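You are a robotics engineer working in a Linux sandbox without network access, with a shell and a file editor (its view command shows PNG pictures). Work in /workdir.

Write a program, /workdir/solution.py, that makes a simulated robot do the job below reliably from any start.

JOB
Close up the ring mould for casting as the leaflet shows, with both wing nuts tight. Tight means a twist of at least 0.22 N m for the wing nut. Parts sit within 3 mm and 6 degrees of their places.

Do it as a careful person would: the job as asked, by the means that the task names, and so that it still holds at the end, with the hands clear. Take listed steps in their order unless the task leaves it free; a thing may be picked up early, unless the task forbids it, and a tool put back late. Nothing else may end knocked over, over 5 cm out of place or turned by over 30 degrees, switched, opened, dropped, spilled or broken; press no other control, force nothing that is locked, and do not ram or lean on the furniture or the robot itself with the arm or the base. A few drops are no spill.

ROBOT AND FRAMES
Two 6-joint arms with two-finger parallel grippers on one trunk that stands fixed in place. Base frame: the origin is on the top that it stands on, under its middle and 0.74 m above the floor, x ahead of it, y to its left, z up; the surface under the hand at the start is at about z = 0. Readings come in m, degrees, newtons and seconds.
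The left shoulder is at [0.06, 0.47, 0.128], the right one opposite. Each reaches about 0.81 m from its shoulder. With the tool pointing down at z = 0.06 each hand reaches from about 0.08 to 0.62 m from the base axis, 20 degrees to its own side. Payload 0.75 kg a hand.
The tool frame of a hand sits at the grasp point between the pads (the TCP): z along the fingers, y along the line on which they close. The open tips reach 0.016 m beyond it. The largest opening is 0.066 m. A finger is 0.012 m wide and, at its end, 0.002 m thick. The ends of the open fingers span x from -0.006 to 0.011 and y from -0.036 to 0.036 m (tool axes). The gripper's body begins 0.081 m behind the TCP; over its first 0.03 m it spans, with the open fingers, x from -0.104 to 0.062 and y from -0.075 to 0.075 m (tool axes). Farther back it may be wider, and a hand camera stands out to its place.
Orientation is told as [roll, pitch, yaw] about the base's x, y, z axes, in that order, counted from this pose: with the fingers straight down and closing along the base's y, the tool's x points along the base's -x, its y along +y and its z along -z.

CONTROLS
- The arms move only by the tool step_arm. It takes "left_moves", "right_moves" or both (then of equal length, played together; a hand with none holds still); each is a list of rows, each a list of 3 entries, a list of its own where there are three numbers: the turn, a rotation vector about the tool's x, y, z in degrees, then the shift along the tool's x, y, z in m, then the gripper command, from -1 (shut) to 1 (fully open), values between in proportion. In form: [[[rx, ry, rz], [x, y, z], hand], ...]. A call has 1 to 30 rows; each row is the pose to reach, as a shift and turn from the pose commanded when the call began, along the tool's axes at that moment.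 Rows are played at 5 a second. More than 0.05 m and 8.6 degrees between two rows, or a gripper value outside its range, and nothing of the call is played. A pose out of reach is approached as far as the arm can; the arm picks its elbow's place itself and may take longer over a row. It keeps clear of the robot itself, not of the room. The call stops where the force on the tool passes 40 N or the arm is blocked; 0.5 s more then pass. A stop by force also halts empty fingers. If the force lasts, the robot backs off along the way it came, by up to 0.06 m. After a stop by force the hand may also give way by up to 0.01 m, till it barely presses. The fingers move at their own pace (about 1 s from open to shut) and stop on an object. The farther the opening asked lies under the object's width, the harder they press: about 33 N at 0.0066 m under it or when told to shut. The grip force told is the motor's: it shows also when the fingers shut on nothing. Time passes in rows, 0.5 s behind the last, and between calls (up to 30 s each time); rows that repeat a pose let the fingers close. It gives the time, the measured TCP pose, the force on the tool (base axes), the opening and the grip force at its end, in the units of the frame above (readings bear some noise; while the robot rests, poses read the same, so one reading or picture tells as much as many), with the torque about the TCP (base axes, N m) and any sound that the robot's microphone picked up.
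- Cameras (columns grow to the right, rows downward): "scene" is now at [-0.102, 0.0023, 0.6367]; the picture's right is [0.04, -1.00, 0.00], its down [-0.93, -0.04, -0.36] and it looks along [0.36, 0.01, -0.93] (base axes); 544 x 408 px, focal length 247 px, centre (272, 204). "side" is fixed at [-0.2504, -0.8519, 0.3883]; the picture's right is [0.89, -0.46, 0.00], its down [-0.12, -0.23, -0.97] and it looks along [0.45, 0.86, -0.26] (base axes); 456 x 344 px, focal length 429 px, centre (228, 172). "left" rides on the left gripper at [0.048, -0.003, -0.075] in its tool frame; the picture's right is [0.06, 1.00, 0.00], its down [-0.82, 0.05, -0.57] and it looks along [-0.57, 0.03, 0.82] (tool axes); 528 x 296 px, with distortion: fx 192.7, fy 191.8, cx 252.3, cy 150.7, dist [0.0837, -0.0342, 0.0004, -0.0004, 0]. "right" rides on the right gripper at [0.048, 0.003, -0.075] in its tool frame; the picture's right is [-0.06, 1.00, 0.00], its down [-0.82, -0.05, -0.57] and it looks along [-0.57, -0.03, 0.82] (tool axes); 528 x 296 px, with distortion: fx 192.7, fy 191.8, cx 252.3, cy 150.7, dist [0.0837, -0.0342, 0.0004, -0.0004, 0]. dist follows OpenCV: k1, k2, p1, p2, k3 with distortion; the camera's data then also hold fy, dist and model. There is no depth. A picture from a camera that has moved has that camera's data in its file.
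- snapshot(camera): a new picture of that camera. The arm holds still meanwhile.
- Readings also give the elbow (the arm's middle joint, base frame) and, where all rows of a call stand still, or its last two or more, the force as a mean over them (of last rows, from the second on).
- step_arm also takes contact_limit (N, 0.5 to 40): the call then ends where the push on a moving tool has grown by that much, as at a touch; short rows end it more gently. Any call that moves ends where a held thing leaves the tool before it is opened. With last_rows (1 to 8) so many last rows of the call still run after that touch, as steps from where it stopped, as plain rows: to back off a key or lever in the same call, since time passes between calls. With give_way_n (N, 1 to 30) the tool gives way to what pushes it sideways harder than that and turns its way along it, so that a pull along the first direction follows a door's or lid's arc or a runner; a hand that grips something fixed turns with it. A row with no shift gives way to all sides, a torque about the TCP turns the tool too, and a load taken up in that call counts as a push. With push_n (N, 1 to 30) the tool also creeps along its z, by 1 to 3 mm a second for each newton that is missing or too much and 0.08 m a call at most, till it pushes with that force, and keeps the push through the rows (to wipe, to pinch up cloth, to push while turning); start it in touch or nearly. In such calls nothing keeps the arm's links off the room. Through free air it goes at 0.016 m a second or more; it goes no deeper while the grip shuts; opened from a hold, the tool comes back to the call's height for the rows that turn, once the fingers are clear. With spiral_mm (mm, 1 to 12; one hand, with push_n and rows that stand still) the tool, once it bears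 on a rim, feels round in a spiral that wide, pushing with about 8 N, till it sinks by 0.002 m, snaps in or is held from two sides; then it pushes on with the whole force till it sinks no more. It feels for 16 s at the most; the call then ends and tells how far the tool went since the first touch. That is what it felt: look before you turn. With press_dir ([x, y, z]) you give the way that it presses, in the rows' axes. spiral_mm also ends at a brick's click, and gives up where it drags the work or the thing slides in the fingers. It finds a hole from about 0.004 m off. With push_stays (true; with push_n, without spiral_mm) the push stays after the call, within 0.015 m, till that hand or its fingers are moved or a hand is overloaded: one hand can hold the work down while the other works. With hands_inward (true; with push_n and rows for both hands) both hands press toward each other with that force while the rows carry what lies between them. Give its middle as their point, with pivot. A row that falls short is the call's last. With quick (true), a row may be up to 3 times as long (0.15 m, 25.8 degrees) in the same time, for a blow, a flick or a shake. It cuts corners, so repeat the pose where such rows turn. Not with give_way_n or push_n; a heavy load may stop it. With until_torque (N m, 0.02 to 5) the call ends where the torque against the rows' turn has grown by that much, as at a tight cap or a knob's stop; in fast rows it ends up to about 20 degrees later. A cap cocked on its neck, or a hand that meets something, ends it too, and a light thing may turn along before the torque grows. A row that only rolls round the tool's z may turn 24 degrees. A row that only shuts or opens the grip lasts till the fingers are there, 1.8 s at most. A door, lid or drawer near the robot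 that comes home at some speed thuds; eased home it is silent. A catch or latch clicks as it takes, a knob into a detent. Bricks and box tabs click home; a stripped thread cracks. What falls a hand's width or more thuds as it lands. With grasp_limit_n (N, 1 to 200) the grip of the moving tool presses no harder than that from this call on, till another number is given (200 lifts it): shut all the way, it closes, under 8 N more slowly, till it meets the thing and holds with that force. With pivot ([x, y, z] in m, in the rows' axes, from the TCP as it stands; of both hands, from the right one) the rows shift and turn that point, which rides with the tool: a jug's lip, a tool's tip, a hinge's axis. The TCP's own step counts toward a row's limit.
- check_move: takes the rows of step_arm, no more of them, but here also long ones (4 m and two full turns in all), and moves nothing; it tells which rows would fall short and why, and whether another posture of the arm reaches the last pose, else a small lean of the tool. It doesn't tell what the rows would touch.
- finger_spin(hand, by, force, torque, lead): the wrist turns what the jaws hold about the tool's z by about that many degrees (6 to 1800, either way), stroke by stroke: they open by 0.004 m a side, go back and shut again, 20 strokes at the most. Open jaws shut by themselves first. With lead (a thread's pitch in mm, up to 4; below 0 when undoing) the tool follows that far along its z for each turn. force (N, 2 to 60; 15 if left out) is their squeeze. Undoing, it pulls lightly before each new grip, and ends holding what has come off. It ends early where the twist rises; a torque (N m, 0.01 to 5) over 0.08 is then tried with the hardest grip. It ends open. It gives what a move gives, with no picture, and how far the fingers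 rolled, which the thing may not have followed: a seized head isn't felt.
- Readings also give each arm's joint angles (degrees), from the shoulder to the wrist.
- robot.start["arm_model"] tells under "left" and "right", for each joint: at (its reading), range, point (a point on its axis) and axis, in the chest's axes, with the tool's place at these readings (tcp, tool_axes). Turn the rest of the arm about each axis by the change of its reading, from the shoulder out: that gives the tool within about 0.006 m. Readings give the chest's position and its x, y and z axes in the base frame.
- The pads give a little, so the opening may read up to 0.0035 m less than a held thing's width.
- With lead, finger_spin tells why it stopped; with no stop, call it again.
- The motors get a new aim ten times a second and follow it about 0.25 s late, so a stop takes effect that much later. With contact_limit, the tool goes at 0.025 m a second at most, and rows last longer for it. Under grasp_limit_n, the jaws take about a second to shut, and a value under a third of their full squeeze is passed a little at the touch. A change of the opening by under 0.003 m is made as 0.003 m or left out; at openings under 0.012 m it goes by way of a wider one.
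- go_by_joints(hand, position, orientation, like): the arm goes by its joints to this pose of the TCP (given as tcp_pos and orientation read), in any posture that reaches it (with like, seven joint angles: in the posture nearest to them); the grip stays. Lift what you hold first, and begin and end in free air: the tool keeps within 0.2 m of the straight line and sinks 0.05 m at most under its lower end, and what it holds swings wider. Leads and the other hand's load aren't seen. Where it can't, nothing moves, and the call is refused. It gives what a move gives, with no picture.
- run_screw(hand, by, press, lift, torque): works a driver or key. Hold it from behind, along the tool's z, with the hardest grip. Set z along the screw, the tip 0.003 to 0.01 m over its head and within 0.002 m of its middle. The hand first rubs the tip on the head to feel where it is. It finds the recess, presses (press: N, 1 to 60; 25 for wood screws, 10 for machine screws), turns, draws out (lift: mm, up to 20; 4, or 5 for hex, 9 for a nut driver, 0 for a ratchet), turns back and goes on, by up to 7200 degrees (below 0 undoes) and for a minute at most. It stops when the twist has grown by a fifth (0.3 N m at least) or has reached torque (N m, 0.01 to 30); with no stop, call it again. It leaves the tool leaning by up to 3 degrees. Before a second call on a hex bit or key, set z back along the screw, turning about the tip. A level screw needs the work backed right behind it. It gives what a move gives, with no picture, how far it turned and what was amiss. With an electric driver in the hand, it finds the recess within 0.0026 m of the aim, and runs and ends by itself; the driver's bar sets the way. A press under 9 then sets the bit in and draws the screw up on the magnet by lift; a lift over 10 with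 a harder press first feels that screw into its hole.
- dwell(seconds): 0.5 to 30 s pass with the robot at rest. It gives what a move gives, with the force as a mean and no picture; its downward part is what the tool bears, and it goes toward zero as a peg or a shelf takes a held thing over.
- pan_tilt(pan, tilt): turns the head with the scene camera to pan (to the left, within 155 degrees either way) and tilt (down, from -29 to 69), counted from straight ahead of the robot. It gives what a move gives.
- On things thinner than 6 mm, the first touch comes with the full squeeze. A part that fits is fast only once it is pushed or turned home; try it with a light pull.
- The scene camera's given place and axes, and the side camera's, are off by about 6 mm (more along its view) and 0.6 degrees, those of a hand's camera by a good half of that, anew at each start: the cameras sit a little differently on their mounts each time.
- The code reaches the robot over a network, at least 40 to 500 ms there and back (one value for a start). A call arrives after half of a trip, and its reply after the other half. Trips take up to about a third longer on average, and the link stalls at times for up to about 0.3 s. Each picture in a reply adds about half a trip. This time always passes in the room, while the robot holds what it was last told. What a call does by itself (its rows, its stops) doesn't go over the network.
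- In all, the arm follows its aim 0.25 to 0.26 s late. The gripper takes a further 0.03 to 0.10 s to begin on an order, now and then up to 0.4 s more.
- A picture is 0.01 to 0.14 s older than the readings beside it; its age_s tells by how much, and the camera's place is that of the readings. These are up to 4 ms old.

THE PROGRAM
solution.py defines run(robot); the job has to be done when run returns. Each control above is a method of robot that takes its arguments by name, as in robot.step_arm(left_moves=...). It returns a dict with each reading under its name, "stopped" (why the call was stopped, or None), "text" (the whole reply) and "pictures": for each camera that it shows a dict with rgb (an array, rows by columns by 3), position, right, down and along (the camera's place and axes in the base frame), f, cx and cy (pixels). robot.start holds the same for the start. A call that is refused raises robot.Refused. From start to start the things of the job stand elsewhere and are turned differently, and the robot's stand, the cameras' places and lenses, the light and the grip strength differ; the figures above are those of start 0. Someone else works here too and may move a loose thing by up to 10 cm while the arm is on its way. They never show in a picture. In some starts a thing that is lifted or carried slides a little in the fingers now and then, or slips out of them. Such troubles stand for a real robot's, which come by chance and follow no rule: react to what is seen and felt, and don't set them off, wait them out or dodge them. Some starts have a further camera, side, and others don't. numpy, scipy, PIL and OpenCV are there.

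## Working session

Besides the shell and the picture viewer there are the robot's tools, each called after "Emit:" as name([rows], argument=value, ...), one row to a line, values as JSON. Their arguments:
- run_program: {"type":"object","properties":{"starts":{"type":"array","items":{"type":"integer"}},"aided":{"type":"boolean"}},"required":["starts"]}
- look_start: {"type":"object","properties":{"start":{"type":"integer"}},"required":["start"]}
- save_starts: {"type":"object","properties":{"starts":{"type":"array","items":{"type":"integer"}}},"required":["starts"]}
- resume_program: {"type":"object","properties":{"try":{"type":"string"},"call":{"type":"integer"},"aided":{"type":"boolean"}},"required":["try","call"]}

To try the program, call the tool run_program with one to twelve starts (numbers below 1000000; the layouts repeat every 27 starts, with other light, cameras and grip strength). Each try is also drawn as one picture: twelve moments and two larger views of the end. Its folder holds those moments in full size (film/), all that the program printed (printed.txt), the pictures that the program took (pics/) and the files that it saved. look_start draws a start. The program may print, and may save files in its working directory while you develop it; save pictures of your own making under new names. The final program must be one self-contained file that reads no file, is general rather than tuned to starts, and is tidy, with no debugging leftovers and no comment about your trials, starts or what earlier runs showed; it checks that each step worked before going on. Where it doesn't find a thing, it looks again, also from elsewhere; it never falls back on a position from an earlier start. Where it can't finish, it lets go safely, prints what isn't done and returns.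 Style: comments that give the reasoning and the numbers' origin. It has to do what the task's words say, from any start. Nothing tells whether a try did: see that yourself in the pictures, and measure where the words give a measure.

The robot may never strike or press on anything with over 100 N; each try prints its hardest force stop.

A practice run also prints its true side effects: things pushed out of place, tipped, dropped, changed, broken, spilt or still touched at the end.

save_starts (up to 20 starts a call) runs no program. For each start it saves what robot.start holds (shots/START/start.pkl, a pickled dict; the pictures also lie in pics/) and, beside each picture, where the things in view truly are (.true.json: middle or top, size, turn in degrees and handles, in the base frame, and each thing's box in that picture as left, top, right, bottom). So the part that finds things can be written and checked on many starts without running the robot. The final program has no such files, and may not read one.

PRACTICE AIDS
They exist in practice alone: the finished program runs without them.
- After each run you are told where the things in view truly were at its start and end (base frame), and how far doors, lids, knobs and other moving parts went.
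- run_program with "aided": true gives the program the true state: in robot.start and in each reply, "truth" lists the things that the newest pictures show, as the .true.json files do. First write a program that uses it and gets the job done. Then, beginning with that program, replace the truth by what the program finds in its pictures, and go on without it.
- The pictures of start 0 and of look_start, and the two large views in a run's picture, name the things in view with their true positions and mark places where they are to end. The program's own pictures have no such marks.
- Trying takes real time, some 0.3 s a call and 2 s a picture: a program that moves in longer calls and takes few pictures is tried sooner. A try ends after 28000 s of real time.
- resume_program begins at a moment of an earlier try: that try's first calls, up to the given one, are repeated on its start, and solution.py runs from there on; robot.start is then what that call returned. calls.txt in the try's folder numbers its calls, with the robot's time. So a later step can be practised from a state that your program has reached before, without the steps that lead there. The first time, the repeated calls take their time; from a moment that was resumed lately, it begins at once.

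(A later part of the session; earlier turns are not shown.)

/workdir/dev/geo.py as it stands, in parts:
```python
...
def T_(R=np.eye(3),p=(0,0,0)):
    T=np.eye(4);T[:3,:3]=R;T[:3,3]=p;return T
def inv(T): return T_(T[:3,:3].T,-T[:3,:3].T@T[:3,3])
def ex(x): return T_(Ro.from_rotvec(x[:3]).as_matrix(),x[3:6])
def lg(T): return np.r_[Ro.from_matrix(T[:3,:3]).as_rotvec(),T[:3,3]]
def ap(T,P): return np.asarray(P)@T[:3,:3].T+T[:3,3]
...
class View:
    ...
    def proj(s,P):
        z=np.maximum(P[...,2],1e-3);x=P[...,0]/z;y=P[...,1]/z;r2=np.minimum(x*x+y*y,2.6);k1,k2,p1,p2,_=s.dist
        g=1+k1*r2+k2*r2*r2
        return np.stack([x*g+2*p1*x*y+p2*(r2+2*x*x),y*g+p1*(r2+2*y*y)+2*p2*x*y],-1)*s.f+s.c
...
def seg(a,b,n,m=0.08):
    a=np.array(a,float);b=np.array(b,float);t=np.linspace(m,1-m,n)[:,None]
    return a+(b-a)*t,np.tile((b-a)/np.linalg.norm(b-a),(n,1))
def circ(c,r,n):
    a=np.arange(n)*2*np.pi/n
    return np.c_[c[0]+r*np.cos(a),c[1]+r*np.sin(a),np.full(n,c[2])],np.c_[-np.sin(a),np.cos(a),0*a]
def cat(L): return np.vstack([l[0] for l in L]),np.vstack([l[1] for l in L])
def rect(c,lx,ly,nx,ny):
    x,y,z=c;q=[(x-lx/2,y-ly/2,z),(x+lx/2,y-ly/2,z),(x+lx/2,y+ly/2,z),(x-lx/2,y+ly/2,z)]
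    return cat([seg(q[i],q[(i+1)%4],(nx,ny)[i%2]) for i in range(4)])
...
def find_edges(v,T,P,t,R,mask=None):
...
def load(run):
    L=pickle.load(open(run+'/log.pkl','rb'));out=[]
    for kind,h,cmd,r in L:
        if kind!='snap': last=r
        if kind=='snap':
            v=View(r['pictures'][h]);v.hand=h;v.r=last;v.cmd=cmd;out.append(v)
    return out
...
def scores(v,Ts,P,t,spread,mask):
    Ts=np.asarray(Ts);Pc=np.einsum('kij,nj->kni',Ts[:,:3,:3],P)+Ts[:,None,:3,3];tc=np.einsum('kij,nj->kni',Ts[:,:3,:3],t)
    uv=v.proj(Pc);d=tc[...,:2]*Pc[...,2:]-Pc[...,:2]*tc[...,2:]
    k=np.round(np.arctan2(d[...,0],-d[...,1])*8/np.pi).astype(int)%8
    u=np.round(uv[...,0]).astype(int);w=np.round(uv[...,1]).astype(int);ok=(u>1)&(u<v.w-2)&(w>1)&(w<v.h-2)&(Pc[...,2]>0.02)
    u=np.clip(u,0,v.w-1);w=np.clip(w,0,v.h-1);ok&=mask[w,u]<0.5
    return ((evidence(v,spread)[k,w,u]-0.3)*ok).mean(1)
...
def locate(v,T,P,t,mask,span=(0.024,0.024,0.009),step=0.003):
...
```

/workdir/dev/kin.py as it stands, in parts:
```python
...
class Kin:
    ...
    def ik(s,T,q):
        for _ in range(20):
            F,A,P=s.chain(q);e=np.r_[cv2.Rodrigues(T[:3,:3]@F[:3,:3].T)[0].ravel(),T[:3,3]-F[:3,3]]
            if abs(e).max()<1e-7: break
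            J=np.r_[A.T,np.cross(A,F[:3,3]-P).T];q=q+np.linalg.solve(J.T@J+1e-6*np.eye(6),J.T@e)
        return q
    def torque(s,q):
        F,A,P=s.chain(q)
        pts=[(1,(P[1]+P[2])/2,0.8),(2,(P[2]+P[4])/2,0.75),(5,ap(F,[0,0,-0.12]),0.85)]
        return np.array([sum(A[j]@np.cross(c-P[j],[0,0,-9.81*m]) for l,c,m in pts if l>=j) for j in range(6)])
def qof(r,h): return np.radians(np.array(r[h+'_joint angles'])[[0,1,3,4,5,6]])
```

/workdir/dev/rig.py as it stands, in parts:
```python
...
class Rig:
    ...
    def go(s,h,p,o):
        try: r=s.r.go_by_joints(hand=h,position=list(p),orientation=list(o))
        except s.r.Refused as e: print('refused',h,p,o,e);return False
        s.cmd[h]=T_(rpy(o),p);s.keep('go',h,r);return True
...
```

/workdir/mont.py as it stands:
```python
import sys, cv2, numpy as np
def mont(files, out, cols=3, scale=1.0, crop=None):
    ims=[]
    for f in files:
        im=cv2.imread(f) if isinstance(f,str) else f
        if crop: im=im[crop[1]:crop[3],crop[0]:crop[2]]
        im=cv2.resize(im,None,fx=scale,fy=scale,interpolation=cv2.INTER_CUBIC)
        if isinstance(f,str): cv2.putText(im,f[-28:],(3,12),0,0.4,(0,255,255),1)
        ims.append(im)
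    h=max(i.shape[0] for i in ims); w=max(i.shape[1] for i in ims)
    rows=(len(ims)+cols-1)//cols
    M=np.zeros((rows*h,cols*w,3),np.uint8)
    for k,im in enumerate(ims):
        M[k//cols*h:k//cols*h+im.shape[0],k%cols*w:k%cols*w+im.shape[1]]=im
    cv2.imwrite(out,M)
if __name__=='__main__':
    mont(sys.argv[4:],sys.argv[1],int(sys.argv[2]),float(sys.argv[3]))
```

```bash
cd /workdir; cat > dev/t8.py <<'E'
import sys;sys.path[:0]=['/workdir','/workdir/dev']
from kin import *
from mont import mont
from scipy.optimize import least_squares
np.set_printoptions(precision=2,suppress=True,linewidth=160)
XN={'left':ex(np.array([-0.49015, -0.46196, 1.45945, 0.048, -0.00288, -0.0751])),'right':ex(np.array([-0.46916, -0.49799, 1.57445, 0.048, 0.00288, -0.0751]))}
G=np.array([[6.46, 0.11, 16.04], [-0.96, 0.07, 15.97], [-25.62, 6.8, -53.29], [8.75, 1.09, 17.31], [20.88, 27.2, -43.36], [9.12, 6.51, -41.89], [20.12, 8.05, -53.68]])
LINES=[(0,1,4,.25),(1,2,30,.04),(3,4,24,.04),(5,6,8,.1)]
def fmodel(o):
    L=[]
    for sg in(-1,1):
        Q=(G*1e-3+[0,o/2,0])*[1,sg,1]
        for a,b,n,m in LINES:
            if (a==5 and o<0.045): continue
            L.append(seg(Q[a],Q[b] if a!=3 else Q[a]+(Q[b]-Q[a])*np.interp(o,[0,.05],[.6,.9]),n,m))
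    return cat(L)
def handeye(h,vs):
    grid=np.stack(np.meshgrid(np.arange(-7,7.1,1.4),np.arange(-7,7.1,1.4),np.arange(-16,16.1,2.)),-1).reshape(-1,3)*1e-3
    sc=sum(scores(v,[inv(XN[h]@T_(p=p)) for p in grid],*fmodel(v.o),2,np.zeros((v.h,v.w))) for v in vs)
    x=np.r_[0,0,0,grid[sc.argmax()]]
    for R in(4,3,2,2):
        E=[find_edges(v,inv(XN[h]@ex(x)),*fmodel(v.o),R) for v in vs]
        f=lambda x:np.concatenate([((v.proj(ap(inv(XN[h]@ex(x)),fmodel(v.o)[0]))-e)*n).sum(1)[ok] for v,(e,n,ok,b) in zip(vs,E)]+[0.5*x/[.004,.004,.004,.002,.002,.005]])
        x=least_squares(f,x,loss='cauchy',f_scale=0.5,x_scale=1e-3).x
    return x
def fmask(v,X,o):
    m=np.zeros((v.h,v.w),np.uint8)
    for sg in(-1,1):
        uv=v.proj(ap(inv(X),(G[[2,1,0,3,4]]*1e-3+[0,o/2,0])*[1,sg,1]));e=uv[-1]
        cv2.fillPoly(m,[np.round(np.vstack([uv,[e[0]+sg*600,e[1]-40],[e[0]+sg*600,900],[uv[0,0],900]])).astype(np.int32)],1)
    return cv2.dilate(m,np.ones((7,7))).astype(np.float32)
P,t=cat([rect((0,0,0),.106,.192,20,36),circ((.037,.079,0),.0049,16),circ((-.037,-.079,0),.0049,16)]+[rect((a*.028,b*.035,-.0027),.0165,.0384,5,9) for a in(-1,1) for b in(-1,1)])
if __name__=='__main__':
  D=[]
  for i,M in ((1,(.195,0)),(2,(.145,.05)),(3,(.195,0))):
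    st=pickle.load(open('shots/%d/start.pkl'%i,'rb'));V=load('runs/006_start%d'%i);M=T_(p=M+(0.025,))
    for h in XN:
        K=Kin(st['arm_model'][h]);vs=[v for v in V if v.hand==h]
        for v in vs: v.o=v.r[h+'_grip_width']
        x=handeye(h,vs[:2]);print(i,h,x*1e3,handeye(h,vs[1:2])*1e3);X=XN[h]@ex(x)
        for v in vs[2:]:
            Tr=v.T@inv(XN[h]);q=K.ik(Tr,qof(v.r,h))
            T,sc,n,H=locate(v,inv(Tr@X)@M,P,t,fmask(v,X,v.o),span=(0.024,0.024,0.006))
            D.append(dict(s=i,h=h,q=q,X=X,T=T,H=H,sc=sc,n=n,K=K,qc=K.ik(T_(v.cmd[1],v.cmd[0]),q)))
            Mv=Tr@X@T;print('  ',round(sc,2),n,Mv[:3,3]*1e3,np.degrees(lg(Mv)[:3]))
  pickle.dump(D,open('dev/cal6.pkl','wb'))
E
time python3 dev/t8.py
```

```text
1 left [-0.29 -3.75 -3.59 -1.15 -1.   -6.09] [-0.9  -4.73 -3.58 -1.06 -1.04 -6.13]
   0.3 234 [195.8    4.64  26.04] [0.35 3.06 1.36]
   0.45 234 [198.01   8.27  24.31] [1.51 2.21 2.02]
   0.3 218 [191.76  15.15  26.74] [2.48 1.84 0.72]
   0.3 190 [194.61  10.36  26.43] [2.35 2.2  1.45]
   0.35 206 [198.7   13.13  21.03] [2.34 1.61 2.32]
   0.32 241 [196.03  11.32  23.63] [2.01 2.04 2.01]
   0.25 161 [198.19  12.88  22.34] [1.95 1.48 2.17]
   0.25 166 [196.99  11.72  21.98] [2.26 2.12 2.28]
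   0.29 184 [196.45  11.05  19.62] [2.03 2.9  2.06]
1 right [ 4.6  -0.67  4.43  3.2   3.76  4.67] [3.95 0.16 4.14 3.11 3.73 4.65]
   0.1 128 [175.17  -6.35   8.52] [ 4.15 -5.31  4.9 ]
   0.38 226 [187.06 -16.48  13.85] [-1.78 -2.9   6.56]
   0.34 222 [203.63   3.2   19.05] [ 0.87 -3.03  4.75]
   0.02 53 [202.37  -3.26  20.19] [ 1.1  -4.97  1.86]
   -0.03 57 [192.99  -3.43  24.67] [-2.8   0.29  2.14]
   0.12 72 [208.33   2.27  21.92] [-0.25  0.47  2.1 ]
   0.1 54 [204.55   1.91  23.98] [ 1.75 -0.01  2.97]
   0.04 67 [202.39  -0.73  19.92] [-0.23  2.16  2.91]
   -0.04 44 [197.27   3.42  21.78] [-1.31  0.56  1.51]
2 left [-5.43 -2.73  2.48 -3.9   1.7  -0.36] [-5.61 -3.06  2.34 -3.89  1.67 -0.38]
   0.35 243 [132.18  54.46  25.56] [-0.05  1.5  -2.38]
   0.5 238 [138.86  64.    24.69] [ 1.23  2.35 -1.54]
   0.42 244 [145.08  62.26  28.95] [ 0.93  1.94 -2.34]
   0.33 182 [147.42  61.25  28.59] [ 1.17  2.12 -1.92]
   0.44 221 [149.83  62.71  24.3 ] [ 2.05  1.43 -1.35]
   0.39 219 [152.72  61.47  27.4 ] [ 1.89  1.57 -1.47]
   0.23 138 [151.97  62.22  25.54] [ 1.82  1.26 -1.3 ]
   0.28 161 [149.82  62.27  25.11] [ 2.15  1.83 -1.23]
   0.33 181 [148.95  61.87  21.63] [ 1.94  1.35 -1.39]
2 right [ 2.61 -9.87 -7.31  0.58  0.47 -8.4 ] [ 2.02 -9.22 -7.31  0.52  0.43 -8.44]
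   0.23 236 [137.87  44.56  17.15] [-1.04 -1.61  2.74]
   0.35 216 [141.02  41.53  19.27] [-1.05 -0.72  3.03]
   0.39 210 [148.01  47.98  19.53] [-0.03 -0.66  2.92]
   0.36 193 [146.9   47.97  19.97] [-0.81 -0.68  3.  ]
   0.48 241 [150.78  49.49  19.53] [-0.52 -0.67  2.89]
   0.35 189 [149.57  49.46  19.79] [-0.69 -0.84  3.02]
   0.32 176 [147.39  48.1   19.68] [-0.73 -0.41  3.04]
   0.32 207 [146.68  48.31  19.19] [-0.82 -1.31  3.02]
3 left [ 2.82  5.07  4.23 -0.47  1.68  5.12] [ 2.9   3.74  4.22 -0.36  1.69  5.16]
   0.36 248 [189.21   7.76  10.24] [ 1.74 -4.29 -3.55]
   0.51 239 [193.33   3.71  17.77] [ 0.28 -3.51 -4.15]
   0.37 236 [200.43 -13.64  20.04] [-1.64 -2.58 -1.92]
   0.23 155 [196.98  -7.95  19.04] [-1.2  -3.42 -3.11]
   0.41 229 [193.58  -8.58  24.25] [-1.12 -3.08 -4.27]
   0.32 205 [198.37 -11.5   22.83] [-1.54 -2.88 -3.77]
   0.23 143 [197.26 -11.27  24.15] [-1.52 -3.12 -3.98]
   0.08 72 [193.16 -11.84  27.56] [-0.43 -0.14 -3.34]
   0.25 153 [193.55  -7.45  24.58] [-0.8 -3.8 -4.1]
3 right [-4.26 -3.44  5.79 -0.82  1.28  2.88] [-4.49 -3.09  5.69 -0.85  1.27  2.91]
   0.24 236 [195.61   1.86  32.29] [ 0.94  0.76 -0.46]
   0.37 245 [193.44   0.4   31.8 ] [ 0.75  1.05 -0.24]
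   0.33 218 [189.71  -0.22  30.91] [1.04 0.94 0.34]
   0.28 164 [191.94   0.29  30.33] [ 0.98  1.35 -0.08]
   0.31 214 [192.88  -0.83  28.6 ] [ 0.54  1.46 -0.48]
   0.4 215 [192.17   0.45  28.42] [ 0.78  1.54 -0.25]
   0.25 161 [193.19  -0.03  28.08] [ 0.63  1.29 -0.31]
   0.23 133 [191.91   0.03  28.82] [ 0.7   1.92 -0.34]
   0.24 159 [193.23   0.58  28.77] [ 0.88  1.84 -0.31]
real	0m21.126s
user	0m20.535s
sys	0m0.580s
```

```bash
cd /workdir; cat > dev/t9.py <<'E'
from t8 import *
D=pickle.load(open('dev/cal6.pkl','rb'))
D=[d for d in D if d['sc']>0.2]
for d in D: d['tq']=d['K'].torque(d['q'])
M0={1:(.195,0),2:(.145,.05),3:(.195,0)}
def f(x,mode):
    out=[]
    for d in D:
        k=d['s']-1;y=x[k*15:k*15+15];M=T_(Rz(y[2]),(M0[d['s']][0]+y[0]*1e-3,M0[d['s']][1]+y[1]*1e-3,0.025+x[51]*1e-3))
        dq=y[3:9] if d['h']=='left' else y[9:15]
        tq=d['tq']-[0,7,3.4,0,0,0]
        if mode==1: dq=dq+x[45:51]*tq
        if mode==2: dq=dq+x[45:51]*tq+x[52:58]*np.tanh(d['tq']/0.03)*[0,0,0,1,1,1]
        if mode==3: dq=dq+x[45:51]*tq+x[52:58]*np.degrees(d['q']-d['qc'])
        C=d['K'].fk(d['q']+np.radians(dq))@d['X']
        e=lg(inv(d['T'])@inv(C)@M)
        S=np.linalg.inv(d['H'])*0.5**2+np.diag(np.r_[[0.002]*3,[0.0002]*3]**2)
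        out.append(np.linalg.cholesky(np.linalg.inv(S)).T@e);d['e']=np.r_[np.degrees(e[:3]),e[3:]*1e3];d['sd']=np.sqrt(np.diag(S))*np.r_[[57.3]*3,[1e3]*3]
    return np.r_[np.concatenate(out),x[:45]/np.tile([20,20,3]+[2]*12,3),x[45:51]/2,x[51]/5,x[52:]/2]
for mode in(0,1,2,3):
    s=least_squares(f,np.zeros(58),args=(mode,),loss='soft_l1',max_nfev=15);x=s.x;f(x,mode)
    print(mode,s.cost,x[45:]);print(np.array([d['e'] for d in D]).std(0))
    if mode==1:
        print(x[:45].reshape(3,15))
        for d in D[:27]: print(d['s'],d['h'][0],d['e'],d['tq'][1:5],np.degrees(d['q']).round())
E
cd dev; sed -i "s#^import sys;#import os;os.chdir('/workdir');import sys;#" t8.py; time python3 t9.py
```

```text
0 314.49199308883766 [-0.    0.    0.    0.    0.    0.   -0.18  0.    0.    0.    0.    0.    0.  ]
[0.21 0.3  0.23 0.81 0.98 0.48]
1 400.10419723673533 [-0.    0.04  0.43  0.8   0.2  -0.   -0.02  0.    0.    0.    0.    0.    0.  ]
[0.24 0.49 0.83 1.55 1.55 0.64]
[[ 0.37  0.41 -0.61  1.26 -0.28 -0.11 -1.25 -2.1  -1.26 -0.32 -0.54 -0.36  1.79  1.12  2.31]
 [ 1.   -0.04 -0.33  1.41  0.32 -0.2  -0.66 -2.15  2.57 -0.07 -0.63 -0.    0.71 -0.    3.  ]
 [-0.12 -0.88  0.45 -1.69  0.06 -0.28  2.89  2.35  2.39  0.3   0.49 -0.19 -1.14 -0.1  -0.11]]
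1 l [-0.32  0.39  0.14 -1.57 -2.46 -1.07] [ 2.17  3.53 -0.22  0.1 ] [ 34. -24. 134.  24.  59. -67.]
1 l [-0.29  0.31  0.15 -1.79 -1.25 -1.37] [ 5.24  3.52 -0.   -0.01] [ 52.   5.  96.   0.  79. -58.]
1 l [-0.45  0.27  0.13  0.75 -0.08 -0.95] [ 7.94  3.4  -0.2  -0.09] [ 65.  38.  39.  19. 112.  70.]
1 l [-0.45  0.07  0.08  0.35  0.28 -0.48] [ 7.93  3.48 -0.16 -0.1 ] [65. 37. 60. 14. 92. 65.]
1 l [-0.3   0.25 -0.02 -0.77 -0.6  -0.03] [ 6.76  3.41  0.   -0.02] [ 73.  23.  85.  -0.  74. -17.]
1 l [-0.05 -0.24  0.06  0.02  1.01  0.48] [ 8.12  3.57 -0.   -0.01] [ 75.  38.  58.   0.  85. 165.]
1 l [ 0.09  0.29  0.02 -1.22  0.13  0.01] [ 7.41  3.5   0.   -0.03] [  75.   29.   73.   -0.   80. -105.]
1 l [-0.27 -0.26 -0.02  0.4   0.25  0.14] [ 7.17  3.45 -0.   -0.02] [72. 27. 78.  0. 77. 72.]
1 l [-0.27 -0.34  0.01  0.07 -0.12 -0.32] [ 5.66  3.49 -0.08  0.18] [ 68.  10. 104.   9.  50.  63.]
1 r [ 0.88  1.4  -4.22  9.33  8.47  0.11] [ 5.22  3.52 -0.   -0.01] [ 52.   5.  97.   0.  79. -58.]
1 r [-0.56  1.62 -3.62 -0.47  0.57 -2.53] [ 7.92  3.41 -0.2  -0.09] [ 65.  37.  40.  19. 111.  70.]
2 l [-0.01 -0.31  0.48 -1.19 -0.36  0.29] [ 0.58  3.63 -0.25  0.08] [ 24. -42. 144.  24.  69. -73.]
2 l [ 0.1  -0.54  0.24 -1.05  0.73 -0.46] [ 3.71  3.48  0.   -0.01] [ 52.  -9. 113.  -0.  77. -58.]
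2 l [-0.32 -0.42  0.33  0.72 -0.38 -0.22] [ 6.38  3.5  -0.21 -0.1 ] [67. 17. 73. 18. 99. 68.]
2 l [-0.26 -0.56  0.22  0.34  0.25 -0.28] [ 6.41  3.41 -0.15 -0.08] [68. 19. 86. 14. 82. 65.]
2 l [-0.08 -0.33  0.14 -0.64 -0.28 -0.26] [ 5.41  3.29 -0.   -0.02] [ 77.   9. 104.   0.  68. -13.]
2 l [-0.   -0.56  0.19  0.02  0.53  0.22] [ 6.78  3.45 -0.   -0.01] [ 79.  22.  84.   0.  75. 169.]
2 l [ 0.14 -0.25  0.05 -0.76 -0.12  0.22] [ 6.09  3.39  0.   -0.02] [  80.   16.   94.   -0.   73. -100.]
2 l [-0.21 -0.73  0.01  0.17  0.26  0.06] [ 5.81  3.32 -0.   -0.02] [76. 13. 99.  0. 70. 76.]
2 l [-0.18 -0.84  0.11 -0.36 -0.19  0.  ] [ 4.25  3.42 -0.06  0.19] [ 72.  -3. 120.   8.  46.  67.]
2 r [ 0.18  0.33 -0.07 -1.45  1.14 -0.98] [ 2.38  3.59 -0.15  0.19] [ 55. -23. 133.  18.  51. -44.]
2 r [ 0.21  0.39 -0.16 -1.06  0.47 -1.71] [ 5.71  3.54 -0.   -0.01] [ 63.  10.  90.   0.  80. -47.]
2 r [ 0.15  0.29 -0.31  0.3   0.28 -0.3 ] [ 8.6   3.54 -0.16 -0.06] [72. 46. 40. 14. 99. 74.]
2 r [ 0.18  0.19 -0.11 -0.28  0.73 -0.38] [ 7.63  3.5  -0.   -0.03] [ 80.  32.  70.   0.  80. -10.]
2 r [-0.05  0.09 -0.27  0.19 -0.53  0.77] [ 9.09  3.54 -0.   -0.01] [ 81.  56.  24.   0. 101. 171.]
2 r [ 0.11  0.31 -0.24 -0.61  0.1   0.38] [ 8.33  3.57  0.   -0.03] [ 82.  41.  53.  -0.  88. -98.]
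2 r [ 0.11 -0.09 -0.19  0.37  0.26  0.08] [ 8.02  3.54  0.   -0.03] [80. 37. 62.  0. 83. 79.]
2 1258.3786383573113 [ 0.   -0.02  0.1   0.14 -0.06 -0.    0.05  0.   -0.   -0.    0.16 -0.01 -0.  ]
[0.46 1.14 1.44 2.73 2.59 2.12]
3 782.4906419618501 [-0.    0.02  0.42  0.42  0.08 -0.    0.07  0.07 -0.11 -0.22  0.03 -0.28  0.11]
[0.38 0.8  1.13 1.94 1.97 1.33]
real	0m57.356s
user	1m2.541s
sys	0m0.044s
```

```bash
cd /workdir/dev; cat > t9.py <<'E'
from t8 import *
D=pickle.load(open('dev/cal6.pkl','rb'))
D=[d for d in D if d['sc']>0.2]
for d in D: d['tq']=d['K'].torque(d['q']);d['L']=np.linalg.cholesky(np.linalg.inv(np.linalg.inv(d['H'])*0.5**2+np.diag(np.r_[[0.002]*3,[0.0002]*3]**2))).T
M0={1:(.195,0),2:(.145,.05),3:(.195,0)}
def f(x,mode):
    out=[]
    for d in D:
        k=d['s']-1;y=x[k*15:k*15+15];M=T_(Rz(y[2]),(M0[d['s']][0]+y[0]*1e-3,M0[d['s']][1]+y[1]*1e-3,0.025+x[51]*1e-3))
        dq=y[3:9] if d['h']=='left' else y[9:15]
        tq=d['tq']-[0,7,3.4,0,0,0]
        if mode>=1: dq=dq+x[45:51]*tq
        if mode==2: dq=dq+x[52:58]*np.tanh(d['tq']/0.03)*[0,0,0,1,1,1]
        if mode==3: dq=dq+x[52:58]*np.degrees(d['q']-d['qc'])
        C=d['K'].fk(d['q']+np.radians(dq))@ex(np.r_[np.radians(x[58:61]),x[61:64]*1e-3])@d['X']
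        e=lg(inv(d['T'])@inv(C)@M)
        out.append(d['L']@e);d['e']=np.r_[np.degrees(e[:3]),e[3:]*1e3]
    return np.r_[np.concatenate(out),x[:45]/np.tile([20,20,3]+[2]*12,3),x[45:51]/2,x[51]/5,x[52:58]/2,x[58:61]/0.2,x[61:]/[1,1,0.1]]
for mode in(0,1,2,3):
    x=np.zeros(64)
    for it in range(8):
        r=f(x,mode)
        if it<3: J=np.stack([(f(x+d*1e-3,mode)-r)/1e-3 for d in np.eye(64)],1)
        w=1/np.sqrt(1+(r/2)**2) if it else 1+0*r
        x=x-np.linalg.solve(J.T@(J*w[:,None]),J.T@(w*r))
    r=f(x,mode);print(mode,(r*r).sum(),x[45:]);print(np.array([d['e'] for d in D]).std(0))
    if mode==1:
        print(x[:45].reshape(3,15))
        for d in D[:27]: print(d['s'],d['h'][0],d['e'],d['tq'][1:5],np.degrees(d['q']).round())
E
time python3 t9.py
```

```text
0 347.90374582723166 [ 0.    0.    0.    0.    0.    0.   -0.66  0.    0.    0.    0.    0.    0.    0.04 -0.18  0.03 -0.63  0.08  0.04]
[0.12 0.35 0.08 0.23 0.58 0.44]
1 332.7238668173545 [ 0.    0.01 -0.07 -0.09  0.05  0.03 -0.23  0.    0.    0.    0.    0.    0.    0.04 -0.15  0.03 -0.69  0.09  0.01]
[0.12 0.35 0.08 0.25 0.56 0.43]
[[ 4.78  0.39 -0.6   0.93 -0.22 -0.11 -1.49 -2.27 -1.5  -1.69 -0.23  0.1   3.23  0.34  4.75]
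 [ 6.83 -0.96 -0.48  0.99  0.49 -0.46 -1.13 -2.3   2.29 -0.58 -0.68  0.23  0.47 -0.17  2.79]
 [-2.63 -1.48  0.36 -1.31  0.03 -0.15  2.81  2.3   2.65  0.6   0.17  0.42 -1.19 -0.36  0.2 ]]
1 l [-0.2   0.53  0.03 -0.22 -2.19 -1.63] [ 2.17  3.53 -0.22  0.1 ] [ 34. -24. 134.  24.  59. -67.]
1 l [-0.22  0.47  0.15 -0.59 -1.51 -1.13] [ 5.24  3.52 -0.   -0.01] [ 52.   5.  96.   0.  79. -58.]
1 l [-0.23  0.52 -0.02  0.57  0.2  -0.41] [ 7.94  3.4  -0.2  -0.09] [ 65.  38.  39.  19. 112.  70.]
1 l [-0.24  0.37 -0.02  0.3   0.09 -0.08] [ 7.93  3.48 -0.16 -0.1 ] [65. 37. 60. 14. 92. 65.]
1 l [-0.12  0.45 -0.   -0.13 -0.13  0.14] [ 6.76  3.41  0.   -0.02] [ 73.  23.  85.  -0.  74. -17.]
1 l [-0.04  0.1   0.02  0.05  0.25  0.08] [ 8.12  3.57 -0.   -0.01] [ 75.  38.  58.   0.  85. 165.]
1 l [ 0.14  0.4   0.02 -0.05  0.12 -0.05] [ 7.41  3.5   0.   -0.03] [  75.   29.   73.   -0.   80. -105.]
1 l [-0.16  0.15 -0.01  0.01 -0.08  0.25] [ 7.17  3.45 -0.   -0.02] [72. 27. 78.  0. 77. 72.]
1 l [-0.15  0.1  -0.07 -0.18 -0.22 -0.24] [ 5.66  3.49 -0.08  0.18] [ 68.  10. 104.   9.  50.  63.]
1 r [-0.05  0.29 -0.04 -0.3   0.54 -0.53] [ 5.22  3.52 -0.   -0.01] [ 52.   5.  97.   0.  79. -58.]
1 r [-0.26  0.31 -0.06  0.15  0.15  0.05] [ 7.92  3.41 -0.2  -0.09] [ 65.  37.  40.  19. 111.  70.]
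2 l [-0.03  0.05  0.21 -0.06 -1.34 -0.74] [ 0.58  3.63 -0.25  0.08] [ 24. -42. 144.  24.  69. -73.]
2 l [ 0.1  -0.16  0.11 -0.19 -0.15 -0.2 ] [ 3.71  3.48  0.   -0.01] [ 52.  -9. 113.  -0.  77. -58.]
2 l [-0.07  0.09  0.01 -0.19 -0.06  0.14] [ 6.38  3.5  -0.21 -0.1 ] [67. 17. 73. 18. 99. 68.]
2 l [-0.08 -0.02  0.   -0.01 -0.17  0.31] [ 6.41  3.41 -0.15 -0.08] [68. 19. 86. 14. 82. 65.]
2 l [ 0.11  0.08  0.07  0.18  0.27 -0.2 ] [ 5.41  3.29 -0.   -0.02] [ 77.   9. 104.   0.  68. -13.]
2 l [ 0.   -0.04  0.06  0.16 -0.15 -0.07] [ 6.78  3.45 -0.   -0.01] [ 79.  22.  84.   0.  75. 169.]
2 l [ 0.21  0.06 -0.05  0.54  0.1   0.11] [ 6.09  3.39  0.   -0.02] [  80.   16.   94.   -0.   73. -100.]
2 l [-0.11 -0.12 -0.06 -0.04 -0.09  0.17] [ 5.81  3.32 -0.   -0.02] [76. 13. 99.  0. 70. 76.]
2 l [-0.07 -0.17 -0.05 -0.39 -0.17 -0.26] [ 4.25  3.42 -0.06  0.19] [ 72.  -3. 120.   8.  46.  67.]
2 r [ 0.12  0.53  0.17 -0.32  0.61 -0.55] [ 2.38  3.59 -0.15  0.19] [ 55. -23. 133.  18.  51. -44.]
2 r [ 0.14  0.6  -0.02 -0.07  0.43 -1.02] [ 5.71  3.54 -0.   -0.01] [ 63.  10.  90.   0.  80. -47.]
2 r [ 0.1   0.55 -0.1   0.11  0.12 -0.11] [ 8.6   3.54 -0.16 -0.06] [72. 46. 40. 14. 99. 74.]
2 r [ 0.02  0.47  0.02  0.04  0.09 -0.29] [ 7.63  3.5  -0.   -0.03] [ 80.  32.  70.   0.  80. -10.]
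2 r [ 0.03  0.28 -0.05  0.15  0.04  0.28] [ 9.09  3.54 -0.   -0.01] [ 81.  56.  24.   0. 101. 171.]
2 r [-0.01  0.41 -0.07  0.34 -0.11  0.14] [ 8.33  3.57  0.   -0.03] [ 82.  41.  53.  -0.  88. -98.]
2 r [ 0.12  0.3  -0.05 -0.28  0.35  0.1 ] [ 8.02  3.54  0.   -0.03] [80. 37. 62.  0. 83. 79.]
2 316.551152005113 [ 0.    0.01 -0.    0.29  1.24  0.02  0.07  0.    0.    0.   -0.08 -0.15  0.76  0.06 -0.16  0.03 -0.73  0.12  0.01]
[0.11 0.35 0.08 0.21 0.55 0.42]
3 318.3843101769176 [ 0.    0.01 -0.07 -0.22 -0.18  0.03 -0.41  0.1  -0.02 -0.04  0.03  0.    0.03  0.04 -0.16  0.03 -0.76  0.09  0.01]
[0.12 0.34 0.08 0.25 0.49 0.41]
real	0m10.491s
user	0m11.949s
sys	0m0.060s
```

```bash
cd /workdir; mkdir -p src; cat > src/10_geometry.py <<'E'


# ---------------------------------------------------------------- rigid poses
# A pose is a 4 x 4 matrix. Lengths are in m; angles are in degrees unless they belong to a
# twist (rotation vector and shift, six numbers) or to a vector of joint angles.

MM = 1e-3
X, Y, Z = np.eye(3)
FINGERS_DOWN = np.diag([-1.0, 1.0, -1.0])  # the tool's axes at orientation [0, 0, 0]


def pose(place=(0, 0, 0), axes=None):
    out = np.eye(4)
    out[:3, 3] = place
    if axes is not None:
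        out[:3, :3] = axes
    return out


def shift(x=0.0, y=0.0, z=0.0):
    return pose((x, y, z))


def turn(axis, degrees):
    return pose(axes=cv2.Rodrigues(np.asarray(axis, float) * np.radians(degrees))[0])


def inverse(frame):
    return pose(-frame[:3, :3].T @ frame[:3, 3], frame[:3, :3].T)


def from_twist(twist):
    return pose(twist[3:], cv2.Rodrigues(np.array(twist[:3], float))[0])


def to_twist(frame):
    return np.r_[Rotation.from_matrix(frame[:3, :3]).as_rotvec(), frame[:3, 3]]


def gap_between(start, end):
    """The turn and the shift that lead from one pose to another, in the base's axes."""
    return np.r_[Rotation.from_matrix(end[:3, :3] @ start[:3, :3].T).as_rotvec(), end[:3, 3] - start[:3, 3]]


def nudged(frame, twist):
    """The pose turned about its own origin and shifted, both in the base's axes."""
    return pose(frame[:3, 3] + twist[3:], from_twist(twist)[:3, :3] @ frame[:3, :3])


def carry(frame, points):
    return np.asarray(points, float) @ frame[:3, :3].T + frame[:3, 3]


def squared_up(axes):
    u, _, vt = np.linalg.svd(axes)
    return u @ vt


def hand_pose(place, yaw=0.0, pitch=0.0, roll=0.0):
    """A tool pose, leaning about its own y and x before it is yawed."""
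    return pose(place, Rotation.from_euler("xyz", [roll, pitch, yaw], degrees=True).as_matrix() @ FINGERS_DOWN)


def heading(frame):
    return np.degrees(np.arctan2(frame[1, 0], frame[0, 0]))


def angle_between(a, b):
    return np.degrees(np.arctan2(norm(np.cross(a, b)), np.dot(a, b)))


def wrapped(degrees, period=360.0):
    return (degrees + period / 2) % period - period / 2


def lattice(*axes):
    return np.stack(np.meshgrid(*axes, indexing="ij"), -1).reshape(-1, len(axes))


def around(reach, step):
    count = int(round(reach / step))
    return np.arange(-count, count + 1) * step


# ---------------------------------------------------------------- solids and their edges
# Every thing is a few boxes and cylinders. They tell which edges a camera can see, which pixels
# the thing covers and how far the hand is from it. An edge sample is a point and a direction.


def line(start, end, count, margin=0.08):
    start, end = np.asarray(start, float), np.asarray(end, float)
    along = np.linspace(margin, 1 - margin, count)[:, None]
    return np.c_[start + (end - start) * along, np.tile((end - start) / norm(end - start), (count, 1))]


def circle(x, y, z, radius, count=20):
    """Edge samples of a level circle, given in mm."""
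    a = np.arange(count) * 2 * np.pi / count
    return np.c_[(x + radius * np.cos(a)) * MM, (y + radius * np.sin(a)) * MM, np.full(count, z * MM),
                 -np.sin(a), np.cos(a), np.zeros(count)]


def rectangle(x, y, z, length, width, step=4.0):
    """Edge samples of a level rectangle, given in mm."""
    corners = np.array([(x + a * length / 2, y + b * width / 2, z) for a, b in ((-1, -1), (1, -1), (1, 1), (-1, 1))])
    return np.vstack([line(a * MM, b * MM, max(3, int(norm(b - a) / step)))
                      for a, b in zip(corners, np.roll(corners, -1, 0))])


def carry_edges(frame, edges):
    return np.c_[carry(frame, edges[:, :3]), edges[:, 3:] @ frame[:3, :3].T]


class Solid:
    """A box, or a cylinder along its z, by its middle's pose and its half sizes."""

    def __init__(self, frame, half, is_round):
        self.frame, self.half, self.is_round = frame, np.asarray(half, float), is_round

    def moved(self, frame):
        return Solid(frame @ self.frame, self.half, self.is_round)

    def local(self, points):
        return (points - self.frame[:3, 3]) @ self.frame[:3, :3]

    def distance(self, points):
        """Signed distance of points from the surface."""
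        p = np.abs(self.local(points))
        if self.is_round:
            out = np.stack([np.hypot(p[..., 0], p[..., 1]) - self.half[0], p[..., 2] - self.half[2]], -1)
        else:
            out = p - self.half
        return norm(np.maximum(out, 0), axis=-1) + np.minimum(out.max(-1), 0)

    def hides(self, points, eye, grow=-0.25 * MM):
        """Whether the solid, grown a little, lies between the eye and each point."""
        start = self.local(eye)
        way = self.local(points) - start
        way = np.where(np.abs(way) < 1e-9, 1e-9, way)
        half = self.half + grow
        low, high = (-half - start) / way, (half - start) / way
        enter, leave = np.minimum(low, high).max(1), np.maximum(low, high).min(1)
        if self.is_round:
            a, b = (way[:, :2] ** 2).sum(1), way[:, :2] @ start[:2]
            root = np.sqrt(np.maximum(b * b - a * (start[:2] @ start[:2] - half[0] ** 2), 0))
            enter, leave = np.maximum(enter, (-b - root) / a), np.minimum(leave, (-b + root) / a)
        return np.maximum(enter, 0) < np.minimum(leave, 1)

    def flanks(self, eye, count=6):
        """The upright edges: a box's four corners, or a cylinder's two outlines as the eye sees them."""
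        if self.is_round:
            x, y, _ = self.local(eye)
            spread = np.arccos(min(1.0, self.half[0] / max(np.hypot(x, y), 1e-9)))
            feet = [self.half[0] * np.array([np.cos(a), np.sin(a)]) for a in np.arctan2(y, x) + [-spread, spread]]
        else:
            feet = lattice([-1, 1], [-1, 1]) * self.half[:2]
        return carry_edges(self.frame, np.vstack([line([*f, -self.half[2]], [*f, self.half[2]], count, 0.15)
                                                  for f in feet]))


def block(x, y, length, width, bottom, top):
    """An upright box, given in mm."""
    return Solid(pose(np.array([x, y, (bottom + top) / 2]) * MM), np.array([length, width, top - bottom]) * MM / 2, False)


def rod(x, y, radius, bottom, top):
    """An upright cylinder, given in mm."""
    return Solid(pose(np.array([x, y, (bottom + top) / 2]) * MM), np.array([radius, radius, (top - bottom) / 2]) * MM, True)


class Shape:
    """Solids, the sharp edges on them, and those solids whose flanks show as edges too."""

    def __init__(self, solids, edges, flanked=()):
        self.solids, self.edges, self.flanked = list(solids), np.vstack(edges), list(flanked)

    def moved(self, frame):
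        return Shape([s.moved(frame) for s in self.solids], [carry_edges(frame, self.edges)],
                     [s.moved(frame) for s in self.flanked])

    def __add__(self, other):
        return Shape(self.solids + other.solids, [self.edges, other.edges], self.flanked + other.flanked)

    def seen_from(self, eye):
        edges = np.vstack([self.edges] + [s.flanks(eye) for s in self.flanked])
        for solid in self.solids:
            edges = edges[~solid.hides(edges[:, :3], eye)]
        return edges
E
cat > src/00_head.py <<'E'
"""Close up the ring mould."""

import itertools

import cv2
import numpy as np
from numpy.linalg import norm
from scipy.ndimage import gaussian_filter1d
from scipy.spatial.transform import Rotation
E
cat > src/30_view.py <<'E'


# ---------------------------------------------------------------- pictures

TWIST_STEPS = [from_twist(row * 1e-5) for row in np.eye(6)]  # for numerical derivatives


class View:
    """A picture with its lens and the camera's pose (x right, y down, z along the view)."""

    def __init__(self, picture):
        self.rgb = picture["rgb"].astype(np.float32)
        self.height, self.width = self.rgb.shape[:2]
        self.camera = pose(picture["position"], squared_up(np.c_[picture["right"], picture["down"], picture["along"]]))
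        self.focal = np.array([picture["f"], picture.get("fy", picture["f"])])
        self.centre = np.array([picture["cx"], picture["cy"]])
        self.bend = np.array(picture.get("dist", np.zeros(5)), float)
        self.blind = np.zeros((self.height, self.width), np.float32)  # 1 where the robot is in the way
        self._evidence = {}

    def project(self, points):
        """Pixels of points in the camera's frame."""
        depth = np.maximum(points[..., 2], 1e-3)
        x, y = points[..., 0] / depth, points[..., 1] / depth
        r2 = np.minimum(x * x + y * y, 2.6)  # beyond the picture's corners the polynomial folds back
        k1, k2, p1, p2, _ = self.bend
        scale = 1 + k1 * r2 + k2 * r2 * r2
        return np.stack([x * scale + 2 * p1 * x * y + p2 * (r2 + 2 * x * x),
                         y * scale + 2 * p2 * x * y + p1 * (r2 + 2 * y * y)], -1) * self.focal + self.centre

    def pixels(self, points):
        """Pixels of points in the base frame."""
        return self.project(carry(inverse(self.camera), points))

    def on_level(self, pixels, height):
        """Where the rays of these pixels meet a level plane."""
        pixels = np.asarray(pixels, float).reshape(-1, 2)
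        rays = np.c_[(pixels - self.centre) / self.focal, np.ones(len(pixels))]
        for _ in range(10):
            rays[:, :2] += (pixels - self.project(rays)) / self.focal
        rays = rays @ self.camera[:3, :3].T
        return self.camera[:3, 3] + rays * ((height - self.camera[2, 3]) / rays[:, 2])[:, None]

    def sample(self, pixels, image=None):
        """Interpolated values at an array (rows, columns, 2) of pixels."""
        return cv2.remap(self.rgb if image is None else image, pixels.astype(np.float32), None, cv2.INTER_LINEAR,
                         borderMode=cv2.BORDER_REPLICATE)

    def shows(self, pixels):
        """Whether the pixels lie in the picture and off the robot."""
        u, v = np.round(np.clip(pixels, -1e4, 1e4)).astype(int).T
        inside = (u > 2) & (u < self.width - 3) & (v > 2) & (v < self.height - 3)
        return (inside & (self.blind[np.clip(v, 0, self.height - 1), np.clip(u, 0, self.width - 1)] < 0.5)).T

    def evidence(self, spread):
        """For eight directions, how clearly (0 to 1) such an edge passes within `spread` pixels."""
        if spread not in self._evidence:
            smooth = cv2.GaussianBlur(self.rgb, (0, 0), 0.8)
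            gx, gy = cv2.Sobel(smooth, -1, 1, 0) / 8, cv2.Sobel(smooth, -1, 0, 1) / 8
            xx, xy, yy = (gx * gx).sum(2), (gx * gy).sum(2), (gy * gy).sum(2)
            maps = []
            for a in np.arange(8) * np.pi / 8:
                c, s = np.cos(a), np.sin(a)
                across = np.sqrt(np.maximum(c * c * xx + 2 * c * s * xy + s * s * yy, 0))
                along = np.sqrt(np.maximum(s * s * xx - 2 * c * s * xy + c * c * yy, 0))
                # The grain gives about 1.5 grey levels a pixel; a faint true edge about 6.
                slope = np.maximum(across - 1.5 * along - 1.5, 0)
                strength = (slope / (slope + 6)).astype(np.float32)
                if spread:
                    disc = cv2.getStructuringElement(cv2.MORPH_ELLIPSE, (2 * spread + 1,) * 2)
                    strength = cv2.GaussianBlur(cv2.dilate(strength, disc), (0, 0), spread / 2)
                maps.append(strength)
            self._evidence[spread] = np.array(maps)
        return self._evidence[spread]

    def rate(self, frames, edges, spread=0, par=0.3):
        """How well the edges fit the picture at each of these poses in the camera's frame.

        Hidden samples count as `par`, which is taken off, so that they are neither gain nor loss.
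        """
        marks = []
        for chunk in np.array_split(np.asarray(frames), 1 + len(frames) * len(edges) // 300000):
            turned = chunk[:, :3, :3].transpose(0, 2, 1)
            points, ways = edges[:, :3] @ turned + chunk[:, None, :3, 3], edges[:, 3:] @ turned
            pixels = self.project(points)
            flat = ways[..., :2] * points[..., 2:] - points[..., :2] * ways[..., 2:]
            direction = np.round(np.arctan2(flat[..., 0], -flat[..., 1]) * 8 / np.pi).astype(int) % 8
            u = np.clip(np.round(pixels[..., 0]), 0, self.width - 1).astype(int)
            v = np.clip(np.round(pixels[..., 1]), 0, self.height - 1).astype(int)
            shown = self.shows(pixels) & (points[..., 2] > 0.02)
            marks.append(((self.evidence(spread)[direction, v, u] - par) * shown).mean(1))
        return np.concatenate(marks)

    def trace(self, frame, edges, reach):
        """Looks across each edge sample, up to `reach` pixels, for the nearest clear step in colour.

        Returns the samples' points that found one, the steps' pixels and the directions across.
        """
        points = carry(frame, edges[:, :3])
        pixels = self.project(points)
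        shown = self.shows(pixels) & (points[:, 2] > 0.02)
        edges, pixels = edges[shown], pixels[shown]
        if not len(edges):
            return np.zeros((0, 3)), np.zeros((0, 2)), np.zeros((0, 2))
        along = self.project(carry(frame, edges[:, :3] + 1e-4 * edges[:, 3:])) - pixels
        along /= norm(along, axis=1)[:, None] + 1e-12
        across = np.c_[along[:, 1], -along[:, 0]]
        steps = np.arange(-reach - 2, reach + 2.01, 0.5)
        path = pixels[:, None] + steps[None, :, None] * across[:, None]
        profile = sum(self.sample(path + k * along[:, None]) for k in (-1, 0, 1)) / 3
        slope = 2 * norm(gaussian_filter1d(profile, 1.4, axis=1, order=1, mode="nearest"), axis=2)
        middle = slope[:, 1:-1]
        is_peak = (middle >= slope[:, :-2]) & (middle > slope[:, 2:]) & (np.abs(steps[1:-1]) <= reach)
        merit = is_peak * np.sqrt(middle) * np.exp(-0.5 * (steps[1:-1] / reach) ** 2)
        rows, best = np.arange(len(edges)), merit.argmax(1) + 1
        before, top, after = slope[rows, best - 1], slope[rows, best], slope[rows, best + 1]
        offset = steps[best] + 0.25 * (before - after) / np.minimum(before - 2 * top + after, -1e-6)
        found = (merit.max(1) > 0) & (top > 4)
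        return edges[found, :3], (pixels + offset[:, None] * across)[found], across[found]


def leeway(tilt, spin, side, lift):
    """Covariance of a twist that may be off so far: about x and y, about z (degrees), along x and y, along z (mm)."""
    return np.diag(np.r_[np.radians([tilt, tilt, spin]), np.array([side, side, lift]) * MM] ** 2)


def refine(sights, start, prior, covariance, reaches=(4, 3, 2, 2)):
    """Fits a pose to the edges in one or more pictures, holding it near `prior` as firmly as `covariance` says.

    Each sight is (view, camera's pose, edge samples), the camera in the same frame as the pose.
    Returns the pose, the information that the pictures gave on it and the share of samples that agree.
    """
    frame, stiffness = start, np.linalg.inv(covariance)
    for reach in reaches:
        traced = [(view, inverse(camera), *view.trace(inverse(camera) @ frame, edges, reach))
                  for view, camera, edges in sights]

        def misses(trial):
            return np.concatenate([((view.project(carry(back @ trial, points)) - pixels) * across).sum(1)
                                   for view, back, points, pixels, across in traced])

        for _ in range(3):
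            miss = misses(frame)
            slopes = np.stack([(misses(frame @ step) - miss) / 1e-5 for step in TWIST_STEPS], 1)
            # A true edge lies within about half a pixel; Cauchy weights drop the others.
            weight = 4 / (1 + (miss / max(reach / 4, 0.4)) ** 2)
            information = slopes.T @ (slopes * weight[:, None])
            pull = slopes.T @ (weight * miss) + stiffness @ to_twist(inverse(prior) @ frame)
            frame = frame @ from_twist(-np.linalg.solve(information + stiffness, pull))
    shown = sum(view.shows(view.project(carry(inverse(camera) @ frame, edges[:, :3]))).sum()
                for view, camera, edges in sights)
    return frame, information, (np.abs(misses(frame)) < 0.7).sum() / max(shown, 12)


class Fit(NamedTuple):
    frame: np.ndarray
    information: np.ndarray
    share: float  # of the edge samples in view that lie on an edge of the picture
    mark: float  # see View.rate


def locate(view, camera, shape, prior, covariance, trials, spread=2, keep=3, hiders=()):
    """Finds a shape's pose in one picture: rates the trial poses, refines the best few and takes the best.

    `hiders` are other solids that may stand in the way, in the same frame as camera and poses.
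    """
    def edges_at(frame):
        edges = shape.seen_from(carry(inverse(frame), camera[:3, 3]))
        for solid in hiders:
            edges = edges[~solid.hides(carry(frame, edges[:, :3]), camera[:3, 3], 1.5 * MM)]
        return edges

    trials, back, fits = np.asarray(trials), inverse(camera), []
    probes = edges_at(prior)
    if len(probes) < 6:
        return Fit(prior, np.zeros((6, 6)), 0.0, -1.0)
    marks = view.rate(back @ trials, probes, spread)
    for _ in range(min(keep, len(trials))):
        best = trials[marks.argmax()]
        # The next trial has to differ from this one by some pixels.
        pixels = view.project(probes[::5, :3] @ (back @ trials)[:, :3, :3].transpose(0, 2, 1) + (back @ trials)[:, None, :3, 3])
        marks[norm(pixels - pixels[marks.argmax()], axis=2).mean(1) < 2 * spread] = -9
        edges = edges_at(best)
        if len(edges) >= 6:
            frame, information, share = refine([(view, camera, edges)], best, prior, covariance,
                                               (2 * spread, spread + 1, 2, 2))
            fits.append(Fit(frame, information, share, view.rate([back @ frame], edges)[0]))
    return max(fits, key=lambda fit: fit.mark, default=Fit(prior, np.zeros((6, 6)), 0.0, -1.0))


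def trials_near(frame, side, step, lift=0.0, spins=(0,)):
    """Poses on a grid round this one: shifted in its parent's axes, turned about the parent's z."""
    offsets = lattice(around(side, step), around(side, step), around(lift, step))
    trials = np.repeat([nudged(frame, np.r_[0, 0, np.radians(a), 0, 0, 0]) for a in spins], len(offsets), 0)
    trials[:, :3, 3] += np.tile(offsets, (len(spins), 1))
    return trials
E
sed -i 's/^import itertools/import itertools\nfrom typing import NamedTuple/' src/00_head.py
cat > dev/t10.py <<'E'
import os,sys;os.chdir('/workdir');sys.path[:0]=['/workdir','/workdir/dev']
from t8 import *
# calibrate start 0 from run 004 and triangulate by eye
V=load('runs/004_start0');st=pickle.load(open('shots/0/start.pkl','rb'));Ts,g=pickle.load(open('dev/fit4.pkl','rb'));W=V[1:11]+V[18:29]
K={h:Kin(st['arm_model'][h]) for h in XN};X={}
for v in V[1:]: v.o=0.066;v.q=K[v.hand].ik(v.T@inv(XN[v.hand]),qof(v.r,v.hand))
for h in XN: X[h]=T_(p=(-0.0007,0,0))@XN[h]@ex(handeye(h,[v for v in V if v.hand==h][-3:]))
def cam(v,x):
    y=x[3:12] if v.hand=='left' else x[12:];B=T_(p=K[v.hand].pt[1]);B=B@ex(np.r_[np.radians(y[6:8]),0,0,0,y[8]*1e-3])@inv(B)
    return B@K[v.hand].fk(v.q+np.radians(y[:6]))@X[v.hand]
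Mf=lambda x:T_(Rz(x[2]),(0.145+x[0]*1e-3,0.05+x[1]*1e-3,0.025))
def f(x): return np.concatenate([lg(inv(T)@inv(cam(v,x))@Mf(x))/np.r_[[.004]*3,[.0004]*3] for v,T in zip(W,Ts)]+[x/([20,20,3]+([2]*6+[.3,.3,.5])*2)])
x=least_squares(f,np.zeros(21)).x;print(x)
for v in V[1:]: v.C=cam(v,x);v.X=X[v.hand]
pickle.dump((V,Mf(x)),open('dev/cal4.pkl','wb'))
E
python3 dev/t10.py
```

```text
[ 4.54 -2.36 -0.11 -0.93  0.17 -0.01  2.49 -0.48 -1.24 -0.26  0.01  0.17  0.33 -0.11  0.05 -1.55 -0.39  1.15  0.14  0.24 -0.  ]
```

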